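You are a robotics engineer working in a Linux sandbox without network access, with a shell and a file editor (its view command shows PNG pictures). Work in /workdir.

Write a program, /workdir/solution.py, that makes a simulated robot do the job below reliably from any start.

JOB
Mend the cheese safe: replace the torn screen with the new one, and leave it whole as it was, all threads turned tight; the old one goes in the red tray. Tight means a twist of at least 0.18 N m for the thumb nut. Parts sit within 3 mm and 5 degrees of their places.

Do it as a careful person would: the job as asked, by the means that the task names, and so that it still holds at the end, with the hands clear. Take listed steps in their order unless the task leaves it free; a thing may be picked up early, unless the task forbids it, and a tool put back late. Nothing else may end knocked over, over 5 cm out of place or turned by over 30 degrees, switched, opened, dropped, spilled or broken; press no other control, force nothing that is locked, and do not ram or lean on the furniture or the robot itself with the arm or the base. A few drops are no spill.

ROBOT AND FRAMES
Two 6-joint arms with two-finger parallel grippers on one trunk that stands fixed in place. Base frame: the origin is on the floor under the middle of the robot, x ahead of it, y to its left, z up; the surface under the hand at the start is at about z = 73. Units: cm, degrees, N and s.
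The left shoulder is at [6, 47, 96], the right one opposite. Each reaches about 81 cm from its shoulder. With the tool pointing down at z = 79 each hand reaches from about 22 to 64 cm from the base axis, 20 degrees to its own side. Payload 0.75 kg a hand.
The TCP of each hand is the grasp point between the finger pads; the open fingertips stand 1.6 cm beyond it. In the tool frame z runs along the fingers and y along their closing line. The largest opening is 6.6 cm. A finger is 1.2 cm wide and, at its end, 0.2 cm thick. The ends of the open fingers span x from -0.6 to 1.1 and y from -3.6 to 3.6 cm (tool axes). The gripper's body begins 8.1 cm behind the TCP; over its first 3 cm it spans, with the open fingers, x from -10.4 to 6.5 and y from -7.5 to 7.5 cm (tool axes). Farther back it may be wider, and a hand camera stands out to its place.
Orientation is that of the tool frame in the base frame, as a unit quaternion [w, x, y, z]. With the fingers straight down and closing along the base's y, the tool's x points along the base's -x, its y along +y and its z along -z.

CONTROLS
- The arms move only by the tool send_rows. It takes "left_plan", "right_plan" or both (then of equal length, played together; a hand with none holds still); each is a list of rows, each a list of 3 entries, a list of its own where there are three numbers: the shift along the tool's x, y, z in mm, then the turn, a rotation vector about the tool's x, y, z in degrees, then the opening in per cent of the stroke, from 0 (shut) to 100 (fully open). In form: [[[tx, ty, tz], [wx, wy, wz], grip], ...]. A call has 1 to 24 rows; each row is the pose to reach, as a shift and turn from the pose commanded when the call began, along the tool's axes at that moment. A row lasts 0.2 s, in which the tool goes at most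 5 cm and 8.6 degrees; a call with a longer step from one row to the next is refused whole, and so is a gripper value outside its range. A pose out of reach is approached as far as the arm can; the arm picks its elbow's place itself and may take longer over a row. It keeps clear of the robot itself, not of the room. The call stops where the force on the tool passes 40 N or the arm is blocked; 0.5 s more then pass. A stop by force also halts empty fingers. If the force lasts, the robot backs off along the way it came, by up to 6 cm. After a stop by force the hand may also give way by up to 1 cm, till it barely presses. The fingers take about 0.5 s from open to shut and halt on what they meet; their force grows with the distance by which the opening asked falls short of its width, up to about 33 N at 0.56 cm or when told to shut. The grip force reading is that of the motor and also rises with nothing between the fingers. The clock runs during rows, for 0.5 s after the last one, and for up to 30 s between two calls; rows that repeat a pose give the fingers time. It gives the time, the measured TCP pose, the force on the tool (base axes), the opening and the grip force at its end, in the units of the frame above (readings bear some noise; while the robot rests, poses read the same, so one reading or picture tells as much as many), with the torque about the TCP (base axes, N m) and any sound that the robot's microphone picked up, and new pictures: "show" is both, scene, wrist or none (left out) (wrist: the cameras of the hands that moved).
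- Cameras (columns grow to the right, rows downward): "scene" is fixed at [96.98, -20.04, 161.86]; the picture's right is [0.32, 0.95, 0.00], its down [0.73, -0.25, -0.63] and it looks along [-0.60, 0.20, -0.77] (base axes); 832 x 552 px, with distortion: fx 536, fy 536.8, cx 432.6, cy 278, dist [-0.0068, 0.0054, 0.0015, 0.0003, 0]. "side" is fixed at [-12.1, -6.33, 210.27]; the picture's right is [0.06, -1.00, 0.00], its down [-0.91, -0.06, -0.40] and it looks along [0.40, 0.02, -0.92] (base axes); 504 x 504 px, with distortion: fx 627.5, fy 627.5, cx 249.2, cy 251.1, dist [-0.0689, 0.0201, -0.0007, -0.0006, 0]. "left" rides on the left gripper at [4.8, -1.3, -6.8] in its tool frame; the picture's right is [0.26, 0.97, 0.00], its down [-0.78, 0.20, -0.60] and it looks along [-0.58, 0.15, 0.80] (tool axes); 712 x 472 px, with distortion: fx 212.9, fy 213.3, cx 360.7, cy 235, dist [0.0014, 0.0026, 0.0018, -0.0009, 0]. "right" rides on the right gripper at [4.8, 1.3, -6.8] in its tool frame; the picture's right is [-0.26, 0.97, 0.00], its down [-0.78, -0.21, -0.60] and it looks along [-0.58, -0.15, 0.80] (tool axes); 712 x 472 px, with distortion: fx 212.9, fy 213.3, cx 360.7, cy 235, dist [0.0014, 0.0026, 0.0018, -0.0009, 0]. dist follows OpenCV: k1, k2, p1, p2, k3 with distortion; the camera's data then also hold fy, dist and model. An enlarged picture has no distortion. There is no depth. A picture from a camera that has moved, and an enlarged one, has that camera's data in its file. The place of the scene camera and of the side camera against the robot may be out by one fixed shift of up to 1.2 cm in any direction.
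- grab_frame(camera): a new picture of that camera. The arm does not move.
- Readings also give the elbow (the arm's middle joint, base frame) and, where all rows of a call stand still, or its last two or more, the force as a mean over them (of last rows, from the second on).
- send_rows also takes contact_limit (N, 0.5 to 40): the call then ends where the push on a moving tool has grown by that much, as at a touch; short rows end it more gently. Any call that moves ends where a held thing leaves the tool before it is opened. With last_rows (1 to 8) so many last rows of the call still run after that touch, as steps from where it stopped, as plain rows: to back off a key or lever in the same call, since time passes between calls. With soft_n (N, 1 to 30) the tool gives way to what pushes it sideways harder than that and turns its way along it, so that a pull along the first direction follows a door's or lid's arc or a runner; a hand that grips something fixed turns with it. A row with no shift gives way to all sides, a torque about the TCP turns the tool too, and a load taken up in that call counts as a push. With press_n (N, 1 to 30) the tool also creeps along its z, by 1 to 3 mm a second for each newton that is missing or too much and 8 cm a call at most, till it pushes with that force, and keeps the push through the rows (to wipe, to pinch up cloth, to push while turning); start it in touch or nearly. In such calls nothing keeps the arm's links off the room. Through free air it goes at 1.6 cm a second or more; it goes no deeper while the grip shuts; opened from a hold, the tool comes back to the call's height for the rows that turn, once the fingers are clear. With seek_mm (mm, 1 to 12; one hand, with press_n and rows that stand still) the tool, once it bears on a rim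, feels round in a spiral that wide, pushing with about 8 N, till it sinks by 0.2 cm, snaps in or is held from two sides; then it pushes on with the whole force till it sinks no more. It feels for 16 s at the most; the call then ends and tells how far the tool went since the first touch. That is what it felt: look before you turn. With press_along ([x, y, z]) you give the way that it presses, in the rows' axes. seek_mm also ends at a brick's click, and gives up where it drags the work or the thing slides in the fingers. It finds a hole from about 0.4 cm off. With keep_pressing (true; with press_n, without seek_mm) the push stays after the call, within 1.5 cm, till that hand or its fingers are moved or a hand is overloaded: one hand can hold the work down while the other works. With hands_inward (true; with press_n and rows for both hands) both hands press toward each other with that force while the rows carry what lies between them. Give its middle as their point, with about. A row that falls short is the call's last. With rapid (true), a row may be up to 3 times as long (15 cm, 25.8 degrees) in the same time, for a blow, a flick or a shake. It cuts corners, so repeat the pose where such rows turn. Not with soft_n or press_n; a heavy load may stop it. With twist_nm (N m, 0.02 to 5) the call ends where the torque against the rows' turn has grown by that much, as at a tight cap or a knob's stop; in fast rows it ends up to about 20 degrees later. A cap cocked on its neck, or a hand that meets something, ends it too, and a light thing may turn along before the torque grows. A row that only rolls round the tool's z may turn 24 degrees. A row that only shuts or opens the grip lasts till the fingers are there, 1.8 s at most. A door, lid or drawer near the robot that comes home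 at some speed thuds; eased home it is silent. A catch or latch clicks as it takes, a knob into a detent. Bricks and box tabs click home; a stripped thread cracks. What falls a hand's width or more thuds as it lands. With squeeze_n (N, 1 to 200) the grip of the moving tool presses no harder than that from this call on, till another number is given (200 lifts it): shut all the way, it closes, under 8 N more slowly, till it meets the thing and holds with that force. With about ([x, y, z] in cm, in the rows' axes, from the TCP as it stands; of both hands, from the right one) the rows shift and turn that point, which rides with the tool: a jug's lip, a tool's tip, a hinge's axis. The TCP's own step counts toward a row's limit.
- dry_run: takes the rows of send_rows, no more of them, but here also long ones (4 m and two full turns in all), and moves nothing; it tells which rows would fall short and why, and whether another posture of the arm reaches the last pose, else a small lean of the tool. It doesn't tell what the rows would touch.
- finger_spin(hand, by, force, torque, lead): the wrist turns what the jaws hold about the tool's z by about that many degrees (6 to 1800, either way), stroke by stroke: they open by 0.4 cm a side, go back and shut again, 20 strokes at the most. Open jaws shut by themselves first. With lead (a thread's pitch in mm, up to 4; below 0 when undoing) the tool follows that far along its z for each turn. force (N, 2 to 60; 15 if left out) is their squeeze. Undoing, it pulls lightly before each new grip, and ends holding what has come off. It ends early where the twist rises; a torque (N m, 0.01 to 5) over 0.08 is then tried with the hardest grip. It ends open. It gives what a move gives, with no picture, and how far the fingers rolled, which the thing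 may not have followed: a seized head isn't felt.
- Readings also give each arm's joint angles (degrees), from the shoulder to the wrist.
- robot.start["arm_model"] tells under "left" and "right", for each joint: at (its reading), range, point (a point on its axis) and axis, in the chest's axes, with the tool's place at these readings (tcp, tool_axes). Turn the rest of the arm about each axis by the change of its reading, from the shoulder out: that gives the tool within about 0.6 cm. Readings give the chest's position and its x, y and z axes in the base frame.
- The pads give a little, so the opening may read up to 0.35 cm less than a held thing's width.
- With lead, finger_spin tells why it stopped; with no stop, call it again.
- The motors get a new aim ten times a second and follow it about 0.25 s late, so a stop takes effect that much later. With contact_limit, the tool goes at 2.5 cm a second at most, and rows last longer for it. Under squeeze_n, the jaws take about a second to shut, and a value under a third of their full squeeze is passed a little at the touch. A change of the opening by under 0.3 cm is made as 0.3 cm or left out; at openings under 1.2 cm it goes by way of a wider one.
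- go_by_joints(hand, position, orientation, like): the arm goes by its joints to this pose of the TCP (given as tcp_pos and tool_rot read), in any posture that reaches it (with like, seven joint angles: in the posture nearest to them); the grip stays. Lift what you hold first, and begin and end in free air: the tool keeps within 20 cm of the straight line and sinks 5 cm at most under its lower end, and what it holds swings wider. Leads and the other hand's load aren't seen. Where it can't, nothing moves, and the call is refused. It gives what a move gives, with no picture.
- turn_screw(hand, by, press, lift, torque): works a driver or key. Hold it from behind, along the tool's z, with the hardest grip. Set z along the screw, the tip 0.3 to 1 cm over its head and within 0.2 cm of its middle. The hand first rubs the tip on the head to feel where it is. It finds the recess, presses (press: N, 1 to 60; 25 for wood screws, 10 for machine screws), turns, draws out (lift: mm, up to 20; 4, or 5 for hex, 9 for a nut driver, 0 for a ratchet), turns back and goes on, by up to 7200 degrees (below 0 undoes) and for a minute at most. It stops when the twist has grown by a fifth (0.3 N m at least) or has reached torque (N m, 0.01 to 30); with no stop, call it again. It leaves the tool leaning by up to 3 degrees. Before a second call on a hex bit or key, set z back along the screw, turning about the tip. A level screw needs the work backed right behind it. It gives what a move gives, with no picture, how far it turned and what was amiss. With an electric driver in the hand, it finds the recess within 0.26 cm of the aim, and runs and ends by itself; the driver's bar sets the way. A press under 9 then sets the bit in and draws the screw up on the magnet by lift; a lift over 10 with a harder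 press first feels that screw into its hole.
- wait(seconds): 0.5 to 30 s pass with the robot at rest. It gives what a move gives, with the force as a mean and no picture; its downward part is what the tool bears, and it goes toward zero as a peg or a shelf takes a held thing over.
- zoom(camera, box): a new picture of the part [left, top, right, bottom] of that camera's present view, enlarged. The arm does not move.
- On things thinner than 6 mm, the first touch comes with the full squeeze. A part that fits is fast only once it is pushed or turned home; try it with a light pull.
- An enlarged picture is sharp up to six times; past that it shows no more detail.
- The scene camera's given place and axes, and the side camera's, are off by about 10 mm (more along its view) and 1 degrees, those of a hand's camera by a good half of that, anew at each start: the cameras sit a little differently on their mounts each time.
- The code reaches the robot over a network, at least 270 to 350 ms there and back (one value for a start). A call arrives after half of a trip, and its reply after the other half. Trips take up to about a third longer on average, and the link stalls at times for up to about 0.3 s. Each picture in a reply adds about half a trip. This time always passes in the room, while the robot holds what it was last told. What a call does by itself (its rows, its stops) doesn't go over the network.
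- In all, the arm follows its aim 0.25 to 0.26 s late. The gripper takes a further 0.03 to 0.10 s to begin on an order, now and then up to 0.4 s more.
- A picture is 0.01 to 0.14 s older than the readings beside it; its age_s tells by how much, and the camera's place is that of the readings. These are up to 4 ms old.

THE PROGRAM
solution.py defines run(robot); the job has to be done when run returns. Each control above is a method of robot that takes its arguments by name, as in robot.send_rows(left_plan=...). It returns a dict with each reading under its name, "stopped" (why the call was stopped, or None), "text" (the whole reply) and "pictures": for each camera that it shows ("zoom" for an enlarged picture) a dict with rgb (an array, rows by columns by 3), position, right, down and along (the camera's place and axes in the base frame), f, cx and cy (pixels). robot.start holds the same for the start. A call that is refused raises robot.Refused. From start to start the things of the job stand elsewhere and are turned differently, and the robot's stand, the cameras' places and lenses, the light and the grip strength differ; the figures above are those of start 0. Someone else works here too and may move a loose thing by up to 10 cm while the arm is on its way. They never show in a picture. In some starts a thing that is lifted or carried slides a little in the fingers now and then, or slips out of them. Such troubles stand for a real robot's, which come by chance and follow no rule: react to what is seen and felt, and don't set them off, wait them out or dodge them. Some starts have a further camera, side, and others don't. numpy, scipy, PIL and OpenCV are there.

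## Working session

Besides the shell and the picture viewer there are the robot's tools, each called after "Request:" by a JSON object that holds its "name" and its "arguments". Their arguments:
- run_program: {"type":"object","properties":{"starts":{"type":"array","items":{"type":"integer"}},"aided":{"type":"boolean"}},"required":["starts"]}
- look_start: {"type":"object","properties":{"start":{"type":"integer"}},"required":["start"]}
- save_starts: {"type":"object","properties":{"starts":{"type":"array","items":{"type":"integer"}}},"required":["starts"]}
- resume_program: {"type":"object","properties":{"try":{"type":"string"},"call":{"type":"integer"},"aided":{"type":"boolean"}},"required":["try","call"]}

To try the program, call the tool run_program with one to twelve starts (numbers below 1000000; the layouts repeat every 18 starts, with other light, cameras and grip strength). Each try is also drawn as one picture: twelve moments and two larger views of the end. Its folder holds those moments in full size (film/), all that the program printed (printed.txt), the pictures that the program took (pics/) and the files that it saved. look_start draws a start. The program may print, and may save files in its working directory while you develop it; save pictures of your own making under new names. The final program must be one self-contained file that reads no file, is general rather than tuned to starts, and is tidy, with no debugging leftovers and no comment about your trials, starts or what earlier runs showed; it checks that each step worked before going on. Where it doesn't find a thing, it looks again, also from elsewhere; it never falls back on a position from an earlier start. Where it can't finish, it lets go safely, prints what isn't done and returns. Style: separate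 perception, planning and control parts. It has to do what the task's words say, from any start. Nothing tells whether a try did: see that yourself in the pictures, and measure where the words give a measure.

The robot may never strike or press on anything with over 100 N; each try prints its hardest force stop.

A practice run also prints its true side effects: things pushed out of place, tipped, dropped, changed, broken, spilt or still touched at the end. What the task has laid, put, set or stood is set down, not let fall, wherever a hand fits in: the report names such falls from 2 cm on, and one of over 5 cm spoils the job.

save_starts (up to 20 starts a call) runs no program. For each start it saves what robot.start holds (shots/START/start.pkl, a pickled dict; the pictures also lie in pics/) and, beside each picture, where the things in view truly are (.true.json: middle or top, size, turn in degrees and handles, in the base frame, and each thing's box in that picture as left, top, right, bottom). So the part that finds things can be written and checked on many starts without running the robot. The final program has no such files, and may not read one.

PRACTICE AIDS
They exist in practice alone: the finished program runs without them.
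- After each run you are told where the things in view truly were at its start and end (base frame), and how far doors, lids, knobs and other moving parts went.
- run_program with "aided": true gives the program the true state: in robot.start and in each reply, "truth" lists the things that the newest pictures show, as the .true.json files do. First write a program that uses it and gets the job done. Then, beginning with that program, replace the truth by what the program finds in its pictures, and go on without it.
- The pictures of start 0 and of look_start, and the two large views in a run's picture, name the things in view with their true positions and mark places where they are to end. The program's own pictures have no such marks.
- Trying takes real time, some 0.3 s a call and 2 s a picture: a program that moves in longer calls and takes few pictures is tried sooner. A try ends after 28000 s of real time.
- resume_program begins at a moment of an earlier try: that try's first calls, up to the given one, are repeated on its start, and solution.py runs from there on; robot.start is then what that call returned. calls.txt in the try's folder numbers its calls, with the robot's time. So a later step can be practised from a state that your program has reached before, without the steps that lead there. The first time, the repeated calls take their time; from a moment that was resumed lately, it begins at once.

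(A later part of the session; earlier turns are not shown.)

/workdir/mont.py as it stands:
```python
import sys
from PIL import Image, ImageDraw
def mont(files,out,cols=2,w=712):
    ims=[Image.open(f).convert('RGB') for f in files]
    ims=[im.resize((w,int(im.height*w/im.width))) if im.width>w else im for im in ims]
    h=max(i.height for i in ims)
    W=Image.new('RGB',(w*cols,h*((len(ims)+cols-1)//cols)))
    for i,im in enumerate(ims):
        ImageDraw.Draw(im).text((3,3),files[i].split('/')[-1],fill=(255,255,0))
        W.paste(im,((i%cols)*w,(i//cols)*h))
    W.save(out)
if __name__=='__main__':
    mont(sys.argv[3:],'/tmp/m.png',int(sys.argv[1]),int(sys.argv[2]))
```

```bash
cd /workdir && sed -n 1,300p src/i_job.py
```

```text
# ======================================================================== the job

class Job(Crew):
    """The steps of the mending, in their order. Each can be taken up again from wherever it was broken off."""
    TOUR = [(0, 20, 0, 16), (35, 25, 60, 14), (0, 10, 130, 13), (-35, 25, 0, 14), (0, 15, -70, 13),
            (0, 15, -130, 13), (0, 35, 0, 15)]
    NUTS = ("first nut", "second nut")
    TIGHT, FIRM = 0.18, 0.5
    FALLEN = (2, 2, 0.6, 8, 8, 12)

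    def __init__(self, robot):
        super().__init__(robot)
        self.slot, self.studs, self.lost = None, {}, {}
        self.undone, self.nips = dict.fromkeys(self.NUTS, 0.0), {nut: [] for nut in self.NUTS}

    def steps(self):
        first, second = self.NUTS
        return [("find the safe", self.find_safe), ("find the new screen and the tray", self.find_rest),
                ("take off the first nut", self.take_off, first), ("take off the second nut", self.take_off, second),
                ("take off the roof", self.take_off_roof), ("pull out the torn screen", self.pull_screen),
                ("lay the torn screen in the tray", self.lay_screen), ("put in the new screen", self.put_in_screen),
                ("put the roof back", self.put_on_roof),
                ("screw the second nut back on", self.screw_on, second),
                ("screw the first nut back on", self.screw_on, first), ("draw the hands clear", self.retire)]

    def mend(self):
        """Do the steps, as far as they can be done. Returns the titles of those that were not."""
        steps, undone = self.steps(), []
        for index, (title, step, *args) in enumerate(steps):
            try:
                self.attempt(step, *args)
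            except Trouble as trouble:
                print(f"Could not {title}: {trouble}.")
                self.let_go()
                if (step not in (self.lay_screen, self.screw_on) or self.parent("torn screen") == "safe"
                        or any(arm.loaded for arm in self.arms.values())):
                    return undone + [title for title, *_ in steps[index:]]
                undone.append(title)
        return undone

    def parent(self, name):
        return self.world.things[name].parent

    # -------------------------------------------------------------------- setbacks

    def attempt(self, step, *args):
        """Do a step; after a setback, get clear, find what has gone astray and do it again."""
        for tries_left in range(4, -1, -1):
            try:
                for name in list(self.lost):
                    self.find_again(name)
                return step(*args)
            except Trouble as trouble:
                NOTE("SETBACK", repr(trouble))
                self.take_stock(trouble)
                if not tries_left:
                    raise

    def take_stock(self, trouble):
        """Note what has slipped from a hand or has been moved, and get the hands clear."""
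        world, reply = self.world, self.robot.wait(seconds=0.5)
        self.plan.setbacks += 1
        if isinstance(trouble, Moved) and self.parent(trouble.name) not in OTHER:
            self.lost.update({name: world.pose(name) for name in (world.root(trouble.name), trouble.name)})
        for side, arm in self.arms.items():
            arm.take_in(reply)
            if arm.empty or not arm.loaded:
                arm.loaded = False
                for name in world.held(side):
                    self.lost[name] = world.pose(name)
                    world.put(name, "table", self.AWAY, np.zeros(6))
        for side in OTHER:
            with suppress(Trouble):
                self.withdraw(side)

    def seats(self, name):
        """The places in other things where a part may sit."""
        if name in self.studs:
            return [("safe", self.studs[name] @ shift(z=THREAD))]
        if name == "roof":
            return [("safe", ROOF_SEAT)]
        if name in ("torn screen", "new screen"):
            return [("safe", SLOTS[self.slot])] + [("holder", HOLDER_SLOT)] * (name == "new screen")
        return []

    def sits(self, name, parent, seat):
        """Whether two views show a part in a seat."""
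        world = self.world
        world.put(name, parent, seat, (0.1, 0.1, 0.3, 1, 1, 0.3))
        seen = [world.observe(picture, name, search=True) for picture in islice(self.views(name), 2)]
        x, y, z = (inv(seat) @ world.within(parent, name))[:3, 3]
        return bool(seen) and all(seen) and max(abs(x), abs(y), z) < 0.45

    def find_again(self, name):
        """Find a thing that has been moved or has slipped from a hand."""
        world, last = self.world, self.lost[name]
        seats = [(parent, seat) for parent, seat in self.seats(name)
                 if norm((world.pose(parent) @ seat - last)[:2, 3]) < 12]
        if name == "holder":
            world.forget("new screen")
            self.find_holder(near(last[:3, 3], 30))
        elif not any(self.sits(name, *seat) for seat in seats):
            self.find_near(name, inv(world.pose("table")) @ last)
        NOTE("found", name, self.parent(name), step_of(world.pose(name)), tilt(world.pose(name)))
        del self.lost[name]

    def find_near(self, name, last):
        """Search round a thing's last pose over the table. A part may also have fallen on the safe."""
        world, shape = self.world, self.world.shape(name)
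        areas, spread, level = {0: near(last[:3, 3], 45)}, on_table(2, 5), 0
        if name not in ("safe", "tray"):
            areas[ROOF_TOP], spread = near(world.pose("safe")[:3, 3], 10), self.FALLEN
            level = world.ground(last[:3, 3], name)
        roofed = name == "safe" and "roof" in world.things and self.parent("roof") == "safe"
        try:
            self.find(name, ROOFED_SAFE if roofed else shape, areas, spread, [footing(last, shape, level)])
        finally:
            world.reshape(name, shape)
        pose = world.within("table", name)
        if shape is NUT:
            pose = levelled(pose) if tilt(pose) < 20 else pose
        elif shape is not SCREEN:
            pose = pose @ frame(rot_z(90 * round((heading(last[:3, 0]) - heading(pose[:3, 0])) / 90)))
        world.put(name, "table", pose, np.divide(spread, 10), pivot=footing(pose, shape, pose[2, 3]))

    def let_go(self):
        """Put down what the hands hold and draw them clear, as far as that can be done."""
        self.lost.clear()
        for side in OTHER:
            for name in self.world.held(side):
                with suppress(Trouble):
                    self.park(name)
        for side in OTHER:
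            with suppress(Trouble):
                self.retire(side)

    # -------------------------------------------------------------------- looking round

    def find_safe(self):
        """Find the safe, and learn the arms' and cameras' errors by looking at it from many sides."""
        world = self.world
        self.find("safe", SHUT_SAFE, {0: AHEAD})
        for side in self.plan.by_distance(world.pose("safe")[:3, 3]):
            self.retire(OTHER[side])
            for index, (swing, lean, roll, distance) in enumerate(self.TOUR):
                middle = apply(world.pose("safe"), (0, 0, ROOF_TOP))
                picture = self.regard(side, middle, distance, bearings=[self.plan.bearing(side, middle) + swing],
                                      leans=range(lean, 58, 3), rolls=[roll])
                if picture:
                    if index == 0:
                        world.balance(picture)
                    if index in (0, 3):
                        world.observe(picture, side)
                    if not world.observe(picture, "safe", search=index < 3):
                        self.confirm(picture, "safe")
        self.retire()
        for camera in set(world.cameras) - set(OTHER):
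            picture = self.look(camera)
            world.observe(picture, "safe", search=True)
            world.balance(picture)
        world.reshape("safe", ROOFED_SAFE)
        self.studs = dict(zip(self.NUTS, sorted(STUDS, key=lambda stud: -min(
            norm((world.pose("safe") @ stud)[:3, 3] - arm.shoulder) for arm in world.arms.values()))))
        for nut, stud in self.studs.items():
            world.put(nut, "safe", stud, (0.08, 0.08, 0.02, 0, 0, 0), NUT)

    def find_holder(self, area):
        self.find("holder", FULL_HOLDER, {0: area})
        self.world.reshape("holder", HOLDER)
        self.world.put("new screen", "holder", HOLDER_SLOT, (0.1, 0.1, 0.05, 0, 1.5, 0.3), SCREEN)

    def find_rest(self):
        """Find the new screen and the tray, and set aside some of the bare table for the roof."""
        world = self.world
        area = AHEAD & ~near(world.pose("safe")[:3, 3], 11)
        world.forget("new screen")
        self.find_holder(area)
        self.find("tray", TRAY, {0: area})
        self.retire()
        for camera in set(world.cameras) - set(OTHER):
            picture = self.look(camera)
            for name in ("tray", "holder", "new screen"):
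                world.observe(picture, name, search=name != "new screen")
        self.plan.bare = bare_table(self.survey())
        world.put("roof", "safe", ROOF_SEAT, np.zeros(6), ROOF)
        hold = self.plan.upright_hold(knob_grip, "roof", self.roof_parking, self.NUTS)
        world.forget("roof")
        if hold is None:
            raise Trouble("there is no room on the table for the roof")
        place = inv(world.pose("table")) @ hold[-1]
        world.put("room for the roof", "table", place, np.zeros(6), Shape([], ROOF.bulk, []))

    # -------------------------------------------------------------------- loose parts

    def take(self, name, grip, goal, width):
        """Take a round part in a grip that can bring it to a goal. Returns the hand and the goal's place."""
        if self.parent(name) in OTHER:
            self.park(name)
        for _ in range(5):
            hold = tilt(self.world.pose(name)) < 20 and self.plan.upright_hold(grip, name, goal)
            if hold:
                side, yaw, lean, place = hold
                NOTE("take", name, side, yaw, lean)
                self.lift(side, name, lambda pose: unturned(pose) @ grip(yaw, lean), width)
                return side, place
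            if name in self.NUTS:
                self.stand_up(name)
            elif goal != self.roof_parking:
                self.move_roof()
        raise Trouble(f"neither hand can take the {name}")

    def park(self, name):
        """Put a held thing on the bare table: upright if the hand can do that, else as it hangs."""
        world, side, shape = self.world, self.parent(name), self.world.shape(name)
        self.feel(side, name)
        for rest in (shape.rests[0], resting(shape.bulk, world.pose(name)[:3, :3])):
            place = self.plan.parking(side, name, world.within(name, side), rest)
            if place is not None:
                self.set_down(side, name, place)
                return self.confirm(self.look(side), name)
        raise Trouble(f"there is no room on the table for the {name}")

    def stand_up(self, nut):
        """Move a nut that lies awkwardly to a handy place, turning it upright as far as one go allows."""
        side, yaw, lean, place = self.plan.righting(nut)
        NOTE("right", nut, side, yaw, lean, tilt(self.world.pose(nut)), tilt(place))
        self.lift(side, nut, lambda pose: lying_nut_grip(pose, yaw, lean), NUT_WIDTH)
        self.set_down(side, nut, place)
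        self.lost[nut] = self.world.pose(nut)
        self.find_again(nut)

    # -------------------------------------------------------------------- nuts

    def height(self, nut):
        """How far a nut stands over the roof."""
        return self.world.within("safe", nut)[2, 3] - ROOF_TOP

    def begin_strokes(self, nut):
        """Bring one hand round a nut, with the other bearing on the roof so that the safe stays put."""
        world, plan = self.world, self.plan.strokes(nut)
        NOTE("plan", plan.side, plan.lean, plan.yaws[0], plan.yaws[-1])
        helper = self.arms[OTHER[plan.side]]
        self.retire(plan.side)
        helper.open_to(0)
        self.travel(helper.side, shift(z=4) @ world.pose("safe") @ plan.helper)
        self.confirm(self.look(helper.side), "safe")
        helper.go(shift(z=0.8) @ world.pose("safe") @ plan.helper, 1.0)
        self.steady(plan)
        self.approach(plan.side, nut, lambda _: self.on_nut(nut, plan, np.median(plan.yaws)), 4.0)
        return plan

    def steady(self, plan):
        self.arms[OTHER[plan.side]].go(shift(z=-1.0) @ self.world.pose("safe") @ plan.helper, 0.3, free=False)

    def end_strokes(self, plan):
        self.arms[OTHER[plan.side]].rise(3, 0.8, free=False)
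        self.retire(OTHER[plan.side])

    def on_nut(self, nut, plan, yaw):
        return shift(*self.world.pose(nut)[:3, 3]) @ nut_grip(yaw, plan.lean, self.height(nut))

    def swing(self, nut, plan, last):
        """Let go of a nut and go round it with open fingers, then see where it stands."""
        arm, pace, middle = self.arms[plan.side], 8 if plan.lean else 20, np.median(plan.yaws)
        first = middle + wrap(heading(arm.pose[:3, 1]) - 90 - middle)
        arm.open_to(4.0)
        yaws = np.linspace(first, last, int(abs(last - first) / pace) + 2)[1:]
        arm.send(arm.commands_for([self.on_nut(nut, plan, yaw) for yaw in yaws], 1.2 * pace), rapid=True, show="wrist")
        self.world.belief.loosen(nut, (0.01, 0.01, 0.1, 0, 0, 0))
        self.confirm(self.world.picture(plan.side, arm.reply["pictures"][plan.side]), nut)
        arm.settle(self.on_nut(nut, plan, last), 0.25, 0.25, 3)

    def homeward(self, nut, home):
        """A small shift that steers a nut, and with it the safe, back towards its place."""
        stray = (home - self.world.pose(nut)[:3, 3]) * (1, 1, 0)
        return stray * 0.45 / max(norm(stray), 0.45)

    def stroke(self, nut, plan, first, last, home, press=0.0, **guard):
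        """Take hold of a nut and turn it along its thread."""
        arm, pace = self.arms[plan.side], 8 if plan.lean else 20
        self.swing(nut, plan, first)
        stray = self.homeward(nut, home) - press * UP
        poses = [shift(*stray * min(1, 3 * share) + UP * PITCH * share * (last - first) / 360)
                 @ self.on_nut(nut, plan, first + share * (last - first))
                 for share in np.linspace(0, 1, int(abs(last - first) / pace) + 2)[1:]]
        commands = [arm.command] + arm.commands_for(poses, 1.2 * pace)
        arm.send(commands + commands[-1:], [0.0] * (len(commands) + 1), False, rapid=True, **guard)
        NOTE("stroke", nut, round(self.height(nut), 2), stray, arm.twist, arm.reading("force"), arm.opening)
        if arm.opening < NUT_WIDTH / 2:
            raise Moved(nut)

    def take_off(self, nut):
        world = self.world
        if self.parent(nut) == "safe":
            plan = self.begin_strokes(nut)
            arm, home = self.arms[plan.side], world.pose(nut)[:3, 3]
            while self.undone[nut] < THREAD + 0.3 * PITCH or self.height(nut) < THREAD / 2:
                if self.undone[nut] > 3 * THREAD:
                    raise Trouble(f"the {nut} does not come loose")
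                self.stroke(nut, plan, plan.yaws[0], plan.yaws[-1], home)
```

```bash
cd /workdir && sed -n 300,580p src/i_job.py
```

```text
                self.stroke(nut, plan, plan.yaws[0], plan.yaws[-1], home)
                self.undone[nut] += PITCH * np.ptp(plan.yaws) / 360
            self.undone[nut] = THREAD - PITCH
            self.swing(nut, plan, np.median(plan.yaws))
            self.grasp(plan.side, nut, NUT_WIDTH)
            arm.draw_up(1.8, 0.3)
            arm.go(self.plan.overhead(plan.side, arm.pose, arm.pose[2, 3] + 3), 1.0)
            self.end_strokes(plan)
        if self.parent(nut) in OTHER:
            self.park(nut)
        if world.ground(world.pose(nut)[:3, 3], nut) > 0:
            self.stand_up(nut)

    def put_on(self, nut):
        world, stud = self.world, nut + " stud"

        def goal(side, grip, spare):
            top = world.pose(stud)[:3, 3] + (0, 0, THREAD)
            yaws = self.plan.bearing(side, top) - heading(-grip[:3, 0]) + np.array([0, -20, 20, -40, 40])
            return self.plan.setting(side, grip, [frame(rot_z(yaw), top) for yaw in yaws], 2.5, [nut, stud], spare)

        if self.parent(nut) != "safe":
            world.put(stud, "safe", self.studs[nut], (0.1, 0.1, 0, 0, 0, 0), STUD)
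            side, place = self.take(nut, nut_grip, goal, NUT_WIDTH)
            turn = (inv(world.pose("safe")) @ place)[:3, :3]

            def over_stud(height):
                return frame(turn, apply(world.within("safe", stud), (0, 0, height)))

            self.present(side, nut, over_stud(STUD_TOP - ROOF_TOP))
            self.fit_in(side, nut, over_stud(STUD_TOP - ROOF_TOP), NUT_FITTING)
            self.push_home(side, nut, over_stud(THREAD))
            self.arms[side].open_to(4.2)
            world.put(nut, "safe", unturned(over_stud(THREAD)), (0.08, 0.08, 0.1, 0, 0, 0))
            self.arms[side].rise(4, 1.0)
            if not world.observe(self.look(side), nut):
                raise Moved(nut)
        world.forget(stud)

    def nip(self, nut, plan, home, friction):
        """Turn a seated nut on in small steps with the hardest grip, till that slips. Returns each step's twist."""
        arm, first, twists = self.arms[plan.side], plan.yaws[-1], []
        self.swing(nut, plan, first)
        arm.shut()
        steer = shift(*self.homeward(nut, home))
        for yaw in first - np.arange(5, min(np.ptp(plan.yaws), 46), 5):
            arm.send(arm.commands_for([steer @ self.on_nut(nut, plan, yaw)]) * 2, free=False)
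            twists.append((arm.twist - friction) / np.cos(np.radians(plan.lean)))
            if sum(twist > self.FIRM for twist in twists) == 2 or twists[-1] < max(twists) - 0.1 > 0.1:
                break
        NOTE("nip", nut, self.height(nut), friction, np.array(twists), plan.lean)
        return twists

    def run_down(self, nut, plan, home, frictions):
        """Turn a nut on by one stroke. Returns whether it met its seat; if not, the stroke tells of the friction."""
        arm, press = self.arms[plan.side], 0.3 * (self.height(nut) > THREAD - 1.5 * PITCH)
        try:
            self.stroke(nut, plan, plan.yaws[-1], plan.yaws[0], home, press, twist_nm=0.12)
        except Stopped:
            if "torque" not in arm.reply["stopped"]:
                raise
            self.steady(plan)
            return True
        if arm.twist > np.median(frictions) + 0.1 and self.height(nut) < 2 * PITCH:
            return True
        frictions.append(arm.twist)
        return False

    def screw_on(self, nut):
        """Put a nut on and turn it down. One reading of the twist is unsure, so it has to stay high over many steps."""
        self.put_on(nut)
        plan = self.begin_strokes(nut)
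        home, frictions, nips = self.world.pose(nut)[:3, 3], [0.17], self.nips[nut]

        def steps_over(level):
            return sum(twist > level for twists in nips for twist in twists)

        while steps_over(self.TIGHT + 0.01) < 16 and steps_over(self.FIRM) < 4:
            if len(frictions) * np.ptp(plan.yaws) > 720 * THREAD / PITCH or len(nips) > 24:
                raise Trouble(f"the {nut} does not get tight")
            if (nips and max(nips[-1]) > self.TIGHT / 2) or self.run_down(nut, plan, home, frictions):
                nips.append(self.nip(nut, plan, home, np.median(frictions)))
        self.swing(nut, plan, np.median(plan.yaws))
        self.arms[plan.side].rise(4, 1.0)
        self.end_strokes(plan)
        if self.height(nut) > THREAD / 2:
            raise Trouble(f"the {nut} has seized above the roof")

    # -------------------------------------------------------------------- roof

    def roof_parking(self, side, grip, _):
        return self.plan.parking(side, "roof", grip)

    def move_roof(self):
        """Bring the roof to a handy place on the table."""
        side, place = self.take("roof", knob_grip, self.roof_parking, KNOB_WIDTH)
        self.world.belief.loosen("safe", on_table(0.2, 1))
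        self.set_down(side, "roof", place)
        self.confirm(self.look(side), "roof")

    def take_off_roof(self):
        world = self.world
        if "roof" not in world.things:
            world.forget("room for the roof")
            world.put("roof", "safe", ROOF_SEAT, (0.05, 0.05, 0.01, 0, 0, 0.3), ROOF)
            world.reshape("safe", open_safe())
        if self.parent("roof") in OTHER:
            self.park("roof")
        if self.parent("roof") == "safe" or world.ground(world.pose("roof")[:3, 3], "roof") > 0:
            self.move_roof()

    def put_on_roof(self):
        world = self.world

        def goal(side, grip, spare):
            bearing = self.plan.bearing(side, world.pose("safe")[:3, 3])
            places = [world.pose("safe") @ ROOF_SEAT @ frame(rot_z(turn)) for turn in (0, 180)]
            places.sort(key=lambda place: abs(wrap(heading(-(place @ grip)[:3, 0]) - bearing)))
            return self.plan.setting(side, grip, places, 3.5, ["roof"], spare)

        if self.parent("roof") != "safe":
            side, place = self.take("roof", knob_grip, goal, KNOB_WIDTH)
            seat = ROOF_SEAT @ frame(rot_z(180 * round(heading((inv(world.pose("safe")) @ place)[:3, 0]) / 180)))
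            mouth = shift(z=STUD_TOP - POST_TOP) @ seat
            self.present(side, "roof", mouth)
            self.fit_in(side, "roof", mouth, ROOF_FITTING)
            self.push_home(side, "roof", seat)
            self.arms[side].open_to(4.6)
            world.put("roof", "safe", seat, (0.1, 0.1, 0.1, 0.5, 0.5, 0.5))
            self.arms[side].rise(3, 1.0)
            self.confirm(self.look(side), "roof")
            NOTE("seated", step_of(inv(seat) @ world.within("safe", "roof")))
        world.forget("roof")
        world.reshape("safe", ROOFED_SAFE)
        world.belief.loosen("safe", on_table(0.15, 0.6))

    # -------------------------------------------------------------------- screens

    def find_tear(self):
        """Look at the screens, the nearest first, till one shows a tear from two sides."""
        world = self.world
        for slot in sorted(range(4), key=lambda slot: (world.pose("safe") @ SLOTS[slot])[0, 3]):
            areas = []
            for swing in ((-25, 25), (-10, 10), (-40, 0))[self.plan.setbacks % 3]:
                mesh = world.pose("safe") @ SLOTS[slot] @ shift(z=8)
                facing = heading(mesh[:3, 0] * np.sign(mesh[0, 0] + 1e-6))
                for side in self.plan.by_distance(mesh[:3, 3]):
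                    self.retire(OTHER[side])
                    picture = self.regard(side, mesh[:3, 3], 15, bearings=[facing + swing, facing + 180 + swing],
                                          leans=(25, 15, 35, 45))
                    if picture:
                        self.confirm(picture, "safe")
                        areas.append(tear_area(world, picture, slot))
                        break
            NOTE("tear", slot, np.array(areas))
            if areas and min(areas) > 1:
                return slot
        raise Trouble("no screen shows a tear")

    def pull_screen(self):
        world, name = self.world, "torn screen"
        if self.slot is None:
            self.slot = self.find_tear()
            world.reshape("safe", open_safe(self.slot))
            world.put(name, "safe", SLOTS[self.slot], (0.04, 0.04, 0.03, 0, 0, 0), SCREEN)
        if self.parent(name) != "safe":
            return
        for side in self.plan.by_distance(world.pose("tray")[:3, 3])[::-1]:
            grip = self.plan.screen_hold(side, [self.plan.slot_stand(self.slot)])
            if grip is not None:
                break
        else:
            raise Trouble("neither hand can pull the torn screen out")
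        self.draw_out(side, name, grip, SCREEN_LIFT)

    def draw_out(self, side, name, grip, height):
        """Take a standing screen by its top bar and draw it up out of its grooves."""
        self.retire(OTHER[side])
        self.approach(side, name, lambda pose: pose @ grip, 3.0)
        self.grasp(side, name, SCREEN_THICK)
        self.arms[side].draw_up(height, 0.7 if height > 5 else 0.5)
        self.feel(side, name)

    def pass_over(self, name, grips):
        """Pass a screen from the hand that holds it to the other, which takes it in one of some grips."""
        world, giver = self.world, self.arms[self.parent(name)]
        taker = self.arms[OTHER[giver.side]]
        place, grip = self.plan.handover(giver.side, world.within(name, giver.side), grips)
        self.retire(taker.side)
        self.travel(giver.side, self.holding(giver.side, name, place))
        self.feel(giver.side, name)
        taker.open_to(4.0)
        self.travel(taker.side, world.pose(name) @ grip @ shift(z=-7))
        world.track_held(name, [self.look(side) for side in (giver.side, taker.side, "scene")])
        for depth in (3, 0):
            taker.go(world.pose(name) @ grip @ shift(z=-depth), 1.0)
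            world.observe(self.look(taker.side), name)
        taker.settle(world.pose(name) @ grip, 0.15, 0.15, 3)
        self.grasp(taker.side, name, SCREEN_THICK)
        giver.open_to(4.0)
        giver.go(giver.pose @ shift(z=-5), 1.0)
        self.retire(giver.side)
        if grip[2, 3] < 3:
            world.hold(name, taker.side, world.within(taker.side, name) @ UPSIDE_DOWN, World.IN_HAND)

    def ready(self, name, use, grips):
        """Pass a screen between the hands till `use` has a plan for a hand and its grip. Returns hand and plan.

        `grips` gives the grips in which a hand may take it over.
        """
        if self.parent(name) not in OTHER:
            raise Trouble(f"the {name} has fallen flat, so that the fingers cannot get hold of it")
        for _ in range(4):
            side = self.parent(name)
            self.feel(side, name)
            plan = use(side, self.world.within(name, side))
            if plan is not None:
                return side, plan
            self.pass_over(name, grips(OTHER[side]))
        raise Trouble(f"no grip on the {name} will do")

    def in_tray(self, name):
        middle = apply(self.world.within("tray", name), (0, 0, SCREEN_TALL / 2))
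        return self.parent(name) == "table" and abs(middle).max() < 3

    def lay_screen(self):
        world, name = self.world, "torn screen"
        self.pull_screen()
        if self.in_tray(name):
            return
        for _ in range(2):
            side, (entry, path) = self.ready(name, self.plan.laying, lambda _: SIDE_GRIPS)
            self.retire(OTHER[side])
            self.travel(side, entry[0])
            self.confirm(self.look(side), "tray")
        arm = self.arms[side]
        for pose, pace in zip(entry[1:], (1.0, 0.5, 0.3)):
            arm.go(pose, pace, free=pace == 1.0)
        arm.open_to(4.0)
        self.lost[name] = world.pose("tray") @ ON_ITS_BACK
        world.put(name, "table", self.AWAY, np.zeros(6))
        arm.follow(path, free=False)
        self.find_again(name)
        if not self.in_tray(name):
            raise Trouble("the torn screen has missed the tray")

    def put_in_screen(self):
        world, name = self.world, "new screen"

        def grips(taker):
            best, grip = self.plan.entry_hold(self.slot, name, (taker, OTHER[taker]))
            return [grip, UPSIDE_DOWN @ grip] if best == taker else SIDE_GRIPS

        if self.parent(name) == "holder":
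            side, grip = self.plan.entry_hold(self.slot, name, self.plan.by_distance(world.pose(name)[:3, 3]))
            NOTE("hold", side, step_of(grip))
            self.draw_out(side, name, grip, 3)
            self.withdraw(side)
        if self.parent(name) != "safe":
            side, end = self.ready(name, partial(self.plan.entry, self.slot), grips)
            mouth = shift(z=POST_TOP - end[2, 3]) @ end
            self.present(side, name, mouth, 2.0)
            self.fit_in(side, name, mouth, SCREEN_FITTING)
            self.push_home(side, name, end)
            self.arms[side].open_to(2.5)
            seat = shift(z=SLOTS[self.slot][2, 3] - end[2, 3]) @ end
            world.put(name, "safe", seat, (0.05, 0.05, 0.4, 0, 0, 0))
            self.arms[side].rise(5, 1.0)
            self.confirm(self.look(side), name)
            NOTE("seated", step_of(inv(seat) @ world.within("safe", name)))
        world.forget(name)
        world.reshape("safe", open_safe())


def run(robot):
    undone = Job(robot).mend()
    print("Not done: " + "; ".join(undone) + "." if undone else "The cheese safe is mended.")
```

```bash
cd /workdir && ls runs | tail -15 && cat dev/harness.py && cat dev/t54.py && cat dev/v.py
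```

```text
036_start191
036_start194
036_start196
037_start198
037_start201
037_start202
037_start205
037_start207
037_start208
037_start210
037_start211
037_start212
037_start213
037_start214
037_start215
"development only: logging, checkpoints, truth"
import core,time,os,pickle,copy,sys,traceback,re
from core import *
LOG=open('log.txt','a',buffering=1)
def log(*a): print(*a,file=LOG)
CUR={}
class Tap:
    "counts calls and keeps the newest truth"
    def __init__(s,robot):
        s._r=robot; s.start=robot.start; s.Refused=robot.Refused; s.n=0; s.truth=robot.start.get('truth'); s.t=robot.start.get('time_s',0); s.t0=time.time(); CUR['robot']=s
    def __getattr__(s,name):
        if name.startswith('_'): raise AttributeError(name)
        f=getattr(s._r,name)
        def call(**kw):
            s.n+=1; r=f(**kw)
            if r.get('truth'): s.truth=r['truth']
            s.t=r.get('time_s',s.t)
            for c in r.get('pictures') or {}: open('picidx.txt','a').write(f'{s.n} {c}\n')
            extra={k:v for k,v in r.items() if not k.startswith(('left','right','chest','stopped in')) and k not in('stops so far','text','truth','pictures','time_s','arm_model','taken') and v and name!='zoom'}
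            if extra: log(f'  !! call {s.n} {name}',extra)
            return r
        return call
    def __reduce__(s): return (type(None),())
    def tr(s,*names): return ' '.join(f"[{t['name']} {t.get('centre')} {t.get('yaw')} {t.get('tilt')}]" for t in s.truth or [] if t['name'] in names)
last=[None]; SAVE=[True]
def _trace(*a): last[0]=a
def _seen(p,n,f,st,su):
    k=getattr(p,'k',None) or CUR['robot'].n; p.k=k
    log(f'     see {k} {p.camera} {n} {f.share:.2f} {f.count} {st} chi {su:.1f}')
    if SAVE[0]:
        a=last[0]; pts=a[2].points
        p.dbg=draw(p,apply(f.pose,pts),a[3],im=getattr(p,'dbg',None))
        cv2.imwrite(f'dbg_{k:04d}_{p.camera}.jpg',p.dbg[...,::-1])
def _note(*a):
    r=CUR['robot']
    if a[0] in('hover','ends') and r.truth and 'world' in CUR:
        W=CUR['world']; h=[n for sd in OTHER for n in W.held(sd)][0]; tn={'roof':'safe roof','new screen':'new screen'}.get(h,'thumb nut'); mid={'roof':2,'new screen':6.45}.get(h,.8)
        sf=get(r.truth,'cheese safe'); bel=apply(W.pose(h),(0,0,mid))-apply(W.pose('safe'),(0,0,8.8))
        if sf and get(r.truth,tn): a+=('visionerr',min((bel-(np.array(t['centre'])-sf[0]['centre']) for t in get(r.truth,tn)),key=norm))
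    log(f'n{r.n} t{r.t}',*[round(float(x),2) if isinstance(x,float) else x for x in a])
core.TRACE=_trace; core.SEEN=_seen; core.NOTE=NOTE=_note
def rep(A,tag=''):
    log(f"{tag} n{A.robot.n} t{A.robot.t} P{A.pose[:3,3]} F{A.reading('force')} Tq{A.reading('wrist_torque')} o{A.opening} g{A.reading('grip_force')} q{A.joints}")
OPS=[None]; DEPTH=[0]
def _rec(cls,name):
    f=getattr(cls,name)
    def g(s,*a,**k):
        top=DEPTH[0]==0 and OPS[0] is not None and s in (CUR.get('world'),getattr(CUR.get('world'),'belief',None))
        DEPTH[0]+=1
        try: r=f(s,*a,**k)
        finally: DEPTH[0]-=1
        if top:
            R=CUR['robot']; b=a
            if name=='picture': r.k=R.n; b=(a[0],R.n)
            elif a and isinstance(a[0],Picture): b=(a[0].k,)+a[1:]
            elif name in('track_held','choose'): b=(a[0],[p.k for p in a[1]])+a[2:]
            P_(OPS[0]).dump((name,b,k,dict(CUR['world'].openings),R.n,R.truth if name=='picture' else None)); OPS[0].flush()
        return r
    setattr(cls,name,g)
for _n in 'put hold reshape forget moved_to picture balance observe track_held choose recheck'.split(): _rec(World,_n)
_rec(Belief,'loosen')
def record(job):
    CUR['world']=job.world; OPS[0]=open('ops.pkl','wb'); P_(OPS[0]).dump(job.world)
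def replay(run,hook=None,last=1e9,ck=None):
    f=open(f'/workdir/runs/{run}/ops.pkl','rb'); W=U_(f).load(); P=pics(run); got={}; n0=-1
    if ck is not None: n0,job=load(f'{run}/ck_{ck}'); W=job.world
    class R: n=0; t=0; truth=None
    CUR['robot']=R
    while True:
        try: name,a,k,W.openings,R.n,th=U_(f).load()
        except EOFError: return W
        if R.n>last: return W
        if R.n<=n0: continue
        if name=='picture': R.truth=th; got={a[1]:W.picture(a[0],P[a[1]][1]()),**dict(list(got.items())[:5])}; got[a[1]].k=a[1]; r=got[a[1]]
        elif name=='track_held' and isinstance(a[0],int): a=(a[1],[a[0]]); r=W.track_held(a[0],[got[a[1][0]]])
        elif name in('track_held','choose'): r=getattr(W,name)(a[0],[got[i] for i in a[1]],*a[2:],**k)
        elif name in('balance','observe','recheck'): r=getattr(W,name)(got[a[0]],*a[1:],**k)
        else: r=getattr(W.belief if name=='loosen' else W,name)(*a,**k)
        if hook: hook(W,R,name,a,r)
class P_(pickle.Pickler):
    def persistent_id(s,o):
        if isinstance(o,Shape):
            for k,v in vars(core).items():
                if v is o: return k
            for e in (None,0,1,2,3):
                if o.marks and (o is open_safe(e) or o is open_safe()): return f'open_safe({e})' if o is open_safe(e) else 'open_safe()'
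class OldThing(tuple):
    def __new__(c,*a): return Thing(a[0],a[1],np.eye(4),a[2]) if len(a)==3 else Thing(*a)
class U_(pickle.Unpickler):
    def find_class(s,m,n): return OldThing if n=='Thing' else super().find_class(m,n)
    def persistent_load(s,k): return eval(k,vars(core))
def ck(name,job):
    with open(f'ck_{name}.pkl','wb') as f: P_(f).dump((job.robot.n,job))
    log('ck',name,job.robot.n)
def load(path):
    n,job=U_(open('/workdir/runs/'+path+'.pkl','rb')).load(); vars(job.plan).setdefault('setbacks',0); vars(job).setdefault("watchers",[]); vars(job).setdefault("nips",{n:[] for n in job.NUTS}); return n,job
def unck(robot,path):
    robot.n,job=load(path); job.robot=robot
    for a in job.arms.values(): a.robot=robot
    record(job)
    return job
def state(job):
    W=job.world
    return ' '.join(f"[{n} {W.pose(n)[:3,3]} {heading(W.pose(n)[:3,0]):.0f}]" for n in W.things if W.shape(n).solids and 'stud' not in n)
def play(job,first=0,last=99):
    r=job.robot
    for k,(title,step,*args) in enumerate(job.steps()):
        if not first<=k<=last: continue
        log(f'== {k} {title} n{r.n} t{r.t} real {time.time()-r.t0:.0f}'); ck(str(k),job)
        try: job.attempt(step,*args) if hasattr(job,'attempt') else step(*args)
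        except Exception as e:
            log(traceback.format_exc()); print('FAILED',k,title,repr(e)); return False
        log('   believe',state(job))
        if r.truth: log('   truth',' '.join(f"[{t['name']} {t.get('centre')} {t.get('yaw')} {t.get('tilt')}]" for t in r.truth if t['name'] not in('fly screen','scrap tray')))
    log(f'== end n{r.n} t{r.t} real {time.time()-r.t0:.0f}'); ck('end',job); return True

def pics(run):
    "call number -> (camera, loader)"
    idx=[l.split() for l in open(f'/workdir/runs/{run}/picidx.txt')]; fs=sorted(glob.glob(f'/workdir/runs/{run}/pics/*.png'),key=lambda f:int(os.path.basename(f).split('_')[0]))[-len(idx):]
    return {int(n):(c,lambda f=f,c=c:loadpic(run,int(os.path.basename(f).split('_')[0]),c)) for (n,c),f in zip(idx,fs)}
def auto(robot,last=99):
    "a fresh try, or the checkpoint that matches a resumed one"
    r=Tap(robot); t=robot.start['time_s']
    if not t:
        job=Job(r); record(job); return play(job,0,last)
    best=None
    for f in sorted(glob.glob('/workdir/runs/*/log.txt')):
        for l in open(f):
            m=re.match(r'== (\w+) .*n(\d+) t([\d.]+) real',l)
            if m and abs(float(m[3])-t)<1.5:
                path=f.split('/')[-2]+'/ck_'+m[1]
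                try: j=load(path)[1]
                except Exception as e: log(path,repr(e)); continue
                d=max(norm(j.arms[s].reading('tcp_pos')-robot.start[s+'_tcp_pos']) for s in OTHER); log(path,d)
                if d<1.2 and (not best or d<best[2]+.02): best=path,m[1],d
    log('resume',best); job=unck(r,best[0]); return play(job,int(best[1]),last)

def which_start(robot):
    def far(s):
        st=pickle.load(open(s+'/start.pkl','rb'))
        return norm(np.subtract(st['pictures']['scene']['position'],robot.start['pictures']['scene']['position']))+norm(np.subtract(st['left_tcp_pos'],robot.start['left_tcp_pos']))
    s=min(glob.glob('/workdir/shots/*'),key=far); return int(s.split('/')[-1]) if far(s)<.5 else None
def inject(name,skip,share):
    "practice only: let go of a carried thing part way along its (skip+1)-th route"
    travel=Crew.travel; n=[skip]
    def t(s,side,pose):
        if name in s.world.held(side) and norm(pose[:3,3]-s.arms[side].pose[:3,3])>8:
            n[0]-=1
            if n[0]==-1:
                arm=s.arms[side]; path=s.plan.route(side,pose); arm.follow(path[:max(1,int(len(path)*share))])
                log('INJECT drop',name,s.world.pose(name)[:3,3]); arm.loaded=False
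                arm.send([arm.command]*4,[100.]*4,free=False); arm.shut(); arm.loaded=True
                raise Stopped('injected drop')
        return travel(s,side,pose)
    Crew.travel=t
def trial(robot,faults={},noside=()):
    s=which_start(robot); log('start',s)
    if s in noside: robot.start['pictures'].pop('side',None)
    if s in faults: inject(*faults[s])
    return auto(robot)
"in-hand pose and hand pose on the safe while fitting"
import sys,os; sys.path.insert(0,'/workdir/dev'); os.chdir('/tmp')
from harness import *
import harness; harness.SAVE[0]=False
run,ck,lo,hi=sys.argv[1],sys.argv[2],int(sys.argv[3]),int(sys.argv[4])
def hook(W,R,name,a,r):
    if name=='track_held' and R.n>=lo:
        n=a[0]; sd=W.things[n].parent; ih=inv(PADS)@W.within(sd,n)
        if not hasattr(hook,'i'): hook.i=ih
        S=W.pose('safe')@SLOTS[0]; h=inv(S)@W.pose(sd)@PADS; sf=get(R.truth,'cheese safe'); ns=get(R.truth,n)
        print(R.n,'inhand',step_of(ih@inv(hook.i))[[0,2,4]],'hand',h[:3,3],'str',round(W.arms[sd].stretch(W.pose(sd)),1),[f'{s.share:.2f}' if s else '-' for s in r],sf and sf[0]['centre'],sf and sf[0]['yaw'],W.joints[sd].round(1))
replay(run,hook,last=hi,ck=ck)
"compact log: v.py RUN [from_step] [to_step] [-s]"
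import sys,re,glob
a=[x for x in sys.argv[1:] if x[0]!='-']; lo=int(a[1]) if len(a)>1 else 0; hi=int(a[2]) if len(a)>2 else 99; k=lo
for f in sorted(glob.glob(f'/workdir/runs/{a[0]}/log.txt')):
    print('#####',f.split('/')[-2]); ns=0
    for l in open(f):
        if l.startswith('== ') and l.split()[1]!='end': k=int(l.split()[1]); ns=0
        if not lo<=k<=hi or l.startswith('ck'): continue
        if l.startswith('     see') and '-s' not in sys.argv:
            m=re.search(r' (\d\.\d\d) (\d+) \[.*chi (\S+)',l)
            if float(m[1])>=.55 and float(m[3])<30 or '-q' in sys.argv: continue
        if l.startswith(('   believe','   truth')) and '-t' not in sys.argv: continue
        if ' stroke ' in l and '-k' not in sys.argv:
            ns+=1
            if ns>1: continue
        if 'stops so far' in l and 'stopped' not in l: continue
        if l.startswith(('    ^','    ~')): continue
        l=re.sub(r'\s+',' ',l.rstrip()).replace('[ ','[').replace('/workdir/','')
        print(l[:400 if "-t" in sys.argv else 190])
```

```bash
cd /workdir && python mont.py 2 712 runs/037_start198/dbg_0372_left.jpg runs/037_start198/dbg_0373_right.jpg runs/037_start198/dbg_0381*.jpg runs/037_start198/dbg_0382*.jpg; cat src/d_world.py
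```

```text
# ======================================================================== perception: the world

class Belief:
    """A joint Gaussian over named groups of six numbers."""

    def __init__(self):
        self.mean, self.cov, self.slots = np.zeros(0), np.zeros((0, 0)), {}

    def reset(self, name, spread):
        if name not in self.slots:
            self.slots[name] = np.arange(6) + len(self.mean)
            self.mean, self.cov = np.pad(self.mean, (0, 6)), np.pad(self.cov, (0, 6))
        self.fade(name, np.zeros(6), spread)

    def of(self, name):
        return self.mean[self.slots[name]]

    def spread(self, name):
        return np.sqrt(abs(self.cov.diagonal()[self.slots[name]]))

    def fade(self, name, keep, spread):
        """Keep a share of what is known of a group and let the rest go back to `spread` about zero."""
        at = self.slots[name]
        self.mean[at] *= keep
        self.cov[at] *= keep[:, None]
        self.cov[:, at] *= keep
        self.loosen(name, np.sqrt(1 - keep ** 2) * spread)

    def loosen(self, name, spread):
        at = self.slots[name]
        self.cov[at, at] += np.square(spread)

    def linearise(self, predict, names):
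        """A predicted pose and how it is nudged by each number of the named groups."""
        pose = predict(self.mean)
        back, slopes = inv(pose), np.zeros((6, len(self.mean)))
        for index in np.concatenate([self.slots[name] for name in names]):
            if self.cov[index, index] > 0:
                trial = self.mean.copy()
                trial[index] += 0.01
                slopes[:, index] = step_of(back @ predict(trial)) / 0.01
        return pose, slopes

    def measure(self, slopes, miss, noise):
        """Take in a measurement that missed its prediction by `miss`."""
        doubt = slopes @ self.cov @ slopes.T
        self.learn(slopes, doubt @ np.linalg.solve(doubt + np.diag(noise ** 2), miss), np.diag(noise ** -2))

    def learn(self, slopes, step, information):
        """Take in a fit that moved the predicted pose by `step`."""
        cross = self.cov @ slopes.T
        doubt = slopes @ cross
        self.mean = self.mean + cross @ np.linalg.solve(doubt + 1e-8 * np.eye(6), step)
        self.cov = self.cov - cross @ information @ inv(np.eye(6) + doubt @ information) @ cross.T
        self.cov = (self.cov + self.cov.T) / 2


Sighting = namedtuple("Sighting", "share count surprise")
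Thing = namedtuple("Thing", "parent pivot pose shape")


def on_table(across, turn):
    """The spread of a pose that is free only in the table's plane."""
    return across, across, 0, 0, 0, turn


def between_pads(pose, shape):
    """A held thing's pose in the tool frame, as the pads centre it and square it up."""
    axis, kept = (pose[:3, 0], (0, 1, 0)) if shape is SCREEN else (pose[:3, 2], (1, 0, 1))
    pose = PADS @ frame(rot(np.degrees(np.cross(axis, axis * kept / norm(axis * kept))))) @ inv(PADS) @ pose
    return shift(y=-pose[1, 3]) @ pose


def footing(pose, shape, level):
    """The upright frame at some level under the middle of a thing, however that lies."""
    middle = apply(pose, (0, 0, extent(shape)[1] / 2))
    return frame(rot_z(heading(pose[:3, 1]) - 90), (*middle[:2], level))


def alike(first, second, shape):
    """Whether two poses of a thing are turned the same way, as far as that can be seen."""
    change = inv(first) @ second
    return tilt(change) < 15 if shape is NUT else norm(turn_of(change)) < 10


class World:
    """Where the hands, the cameras and the things truly are, as far as the pictures have shown.

    Each thing hangs from a parent at a nominal pose, with an unknown nudge about a pivot. Each arm has unknown
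    fixed offsets in its joints, and some play that changes as it moves.
    """
    JOINT_OFFSETS = (1.3, 0.7, 0.7, 3.0, 1.0, 1.8)
    JOINT_PLAY = np.array([0.08, 0.1, 0.12, 0.2, 0.2, 0.2])
    IN_HAND = np.array([0.15, 0.05, 0.15, 0.6, 2.5, 0.6])
    SLID = np.array([0.35, 0.05, 0.35, 0.6, 6.0, 0.6])

    def __init__(self, start):
        self.belief, self.things, self.gains = Belief(), {}, {}
        self.arms = {side: Kinematics(start, side) for side in ("left", "right")}
        self.joints = {side: arm.home for side, arm in self.arms.items()}
        self.openings = {side: start[side + "_opening"] for side in self.arms}
        self.put("table", None, shift(z=TABLE_HEIGHT), (0, 0, 0.4, 0, 0, 0), TABLE)
        for side in self.arms:
            self.belief.reset(side, self.JOINT_OFFSETS)
            self.belief.reset(side + " play", self.JOINT_PLAY)
        self.cameras = list(start["pictures"])
        for camera, data in start["pictures"].items():
            pose = Picture(camera, data).pose
            if camera in self.arms:
                self.put(camera + " camera", camera, inv(self.arms[camera].tool) @ pose,
                         (0.4, 0.4, 0.6, 0.3, 0.3, 0.3))
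            else:
                self.put(camera + " camera", None, pose, (0.9, 0.9, 1.3, 0.8, 0.8, 0.8))

    def put(self, name, parent, pose, spread, shape=None, pivot=None):
        """Begin anew with a thing, at `pose` in its parent's frame."""
        shape = shape or (self.shape(name) if name in self.things else NOTHING)
        pivot = pose if pivot is None else pivot
        self.things[name] = Thing(parent, pivot, inv(pivot) @ pose, shape)
        self.belief.reset(name, spread)

    def hold(self, name, side, pose, spread):
        """Let a thing go along with a hand from now on, at `pose` in its tool frame."""
        self.put(name, side, pose, spread, pivot=PADS)

    def forget(self, name):
        self.things.pop(name, None)

    def root(self, name):
        """What a thing rests on or in that itself stands on the table or is in a hand."""
        if name in self.arms or self.things[name].parent in ("table", *self.arms):
            return name
        return self.root(self.things[name].parent)

    def held(self, side):
        return [name for name, thing in self.things.items() if thing.parent == side and thing.shape.bulk]

    def reshape(self, name, shape):
        self.things[name] = self.things[name]._replace(shape=shape)

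    def moved_to(self, side, joints):
        keep = np.exp(-abs(joints - self.joints[side]).max() / 25 - abs(joints - self.joints[side]) / 4)
        self.belief.fade(side + " play", keep, self.JOINT_PLAY)
        self.joints[side] = joints

    def offsets(self, side, state=None):
        state = self.belief.mean if state is None else state
        return state[self.belief.slots[side]] + state[self.belief.slots[side + " play"]]

    def pose(self, name, state=None):
        if name is None:
            return np.eye(4)
        state = self.belief.mean if state is None else state
        if name in self.arms:
            return self.arms[name].forward(self.joints[name] + self.offsets(name, state))
        thing = self.things[name]
        return self.pose(thing.parent, state) @ thing.pivot @ nudge(state[self.belief.slots[name]]) @ thing.pose

    def within(self, outer, name, state=None):
        """The pose of one thing in another's frame."""
        return inv(self.pose(outer, state)) @ self.pose(name, state)

    def groups(self, name):
        if name is None:
            return set()
        return {name, name + " play"} if name in self.arms else {name} | self.groups(self.things[name].parent)

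    def expect(self, outer, name):
        """The pose of one thing in another's frame, its slopes and its covariance."""
        pose, slopes = self.belief.linearise(lambda state: self.within(outer, name, state),
                                             self.groups(outer) ^ self.groups(name))
        return pose, slopes, slopes @ self.belief.cov @ slopes.T

    def shape(self, name):
        return hand(round(self.openings[name], 2)) if name in self.arms else self.things[name].shape

    def cover(self, name):
        """The solids with which a thing hides others. The tray is known by its outline but is hollow."""
        return TRAY.bulk if self.shape(name) is TRAY else self.shape(name).solids

    def ground(self, point, without):
        """The height over the table of the top of whatever lies under a point."""
        tops = [0.0]
        for name, thing in self.things.items():
            if thing.shape.solids and without not in (name, self.root(name)) and thing.parent not in self.arms:
                pose = self.within("table", name)
                line = apply(inv(pose), [(*point[:2], 40), (*point[:2], -5)])
                tops += [apply(pose, solid.corners)[:, 2].max() for solid in thing.shape.bulk
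                         if solid.hides(line[0], line[1:])[0]]
        return max(tops)

    def landed(self, place, name):
        """A thing's place, lifted on to anything low that lies there."""
        step = self.ground(place[:3, 3], name) - place[2, 3]
        return shift(z=step * (abs(step) < 3.2)) @ place

    def picture(self, camera, data):
        picture = Picture(camera, data, self.gains.get(camera, 1.0))
        if camera in self.arms:
            tool = picture.pose @ inv(self.things[camera + " camera"].pivot)
            self.moved_to(camera, self.arms[camera].inverse(tool))
        return picture

    def balance(self, picture):
        """Set a camera's white balance by the white roof on the safe."""
        points = ring(2, ROOF_TOP) + ring(4, ROOF_TOP) + ring(6, ROOF_TOP, 8)
        pixels = picture.project(apply(self.within(picture.camera + " camera", "safe"), points))
        samples = picture.rgb[tuple(pixels[picture.inside(pixels)].round().astype(int).T[::-1])]
        samples = samples[samples.min(1) > 0.6 * np.percentile(samples.min(1), 90)] if len(samples) else samples
        if len(samples) >= 10:
            self.gains[picture.camera] = 200 / np.median(samples, 0)
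            picture.set_gain(self.gains[picture.camera])

    def observe(self, picture, name, search=False):
        """Look for a thing where it is expected and learn from it. Returns the sighting, or None."""
        camera, solids = picture.camera + " camera", self.shape(name).solids
        expected, slopes, doubt = self.expect(camera, name)
        screens = [(self.within(camera, other), self.cover(other)) for other in [*self.things, *self.arms]
                   if other != name and self.shape(other).solids and not (search and self.root(other) == name)]
        guesses = [None] + (rough_poses(picture, solids, expected, doubt, screens) if search else [])
        fits = [fit_outline(picture, solids, expected, doubt, screens, guess) for guess in guesses]
        fit = max(filter(None, fits), key=lambda fit: fit.share * fit.count, default=None)
        if fit:
            step = step_of(inv(expected) @ fit.pose)
            surprise = step @ np.linalg.solve(doubt + 1e-8 * np.eye(6), step)
            SEEN(picture, name, fit, step, surprise)
            if fit.share >= 0.5 and surprise < 60:
                self.belief.learn(slopes, step, fit.information)
                return Sighting(fit.share, fit.count, surprise)
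        return None

    def best_of(self, name, trials, enough):
        """Settle on the one of some ways of observing a thing that the pictures bear out best. Returns its sightings.

        The first is favoured, and is taken at once if its sightings are good `enough`.
        """
        before, outcomes = self.belief, []
        for trial in trials:
            self.belief = deepcopy(before)
            seen = trial()
            merit = sum(each.share ** 2 * each.count * np.exp(-each.surprise / 80) for each in seen if each)
            outcomes.append((merit * (1 if outcomes else 1.15), self.belief, self.things[name], seen))
            if len(outcomes) == 1 and enough(seen):
                break
        _, self.belief, self.things[name], seen = max(outcomes, key=lambda outcome: outcome[0])
        return seen

    def choose(self, name, pictures, guesses, share):
        """Settle on the best guess at a thing's pose, or on the first if every picture shows a share of its outline.

        Each guess holds the arguments of `put`, or none for the present belief, and tells whether to search round it.
        """
        def trial(*guess):
            if guess[:-1]:
                self.put(name, *guess[:-1])
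            return [self.observe(picture, name, guess[-1]) for picture in pictures]

        return self.best_of(name, [partial(trial, *guess) for guess in guesses],
                            lambda seen: all(each and each.share > share for each in seen))

    def recheck(self, picture, name):
        """Observe what a thing stands on, then the thing. If they fit poorly, they or the arm may be farther off."""
        root = self.root(name)

        def trial(slack, play):
            self.belief.loosen(root, np.multiply(slack, self.belief.spread(root) > 0))
            if picture.camera in self.arms:
                self.belief.loosen(picture.camera + " play", play * self.JOINT_PLAY)
            return [self.observe(picture, each, play > 0) for each in dict.fromkeys((root, name))]

        return self.best_of(name, [partial(trial, on_table(0.12, 0.8), 0), partial(trial, on_table(0.8, 4), 3)],
                            lambda seen: seen[-1] and all(each.share > 0.6 > each.surprise / 40
                                                          for each in seen if each))

    def track_held(self, name, pictures):
        """Follow a held thing, which may have slid or swung round between the pads."""
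        side, shape = self.things[name].parent, self.shape(name)
        pose = inv(PADS) @ between_pads(self.within(side, name), shape)
        ways = [(0, self.IN_HAND), (0, self.SLID)]
        ways += [(way * swing, self.IN_HAND) for swing in (6, 12, 20, 30, 45, 60) for way in (-1, 1)]
        return self.choose(name, pictures, [(side, PADS @ frame(rot([0, swing, 0])) @ pose, spread, shape, PADS,
                                             spread is not self.IN_HAND) for swing, spread in ways], 0.65)
```

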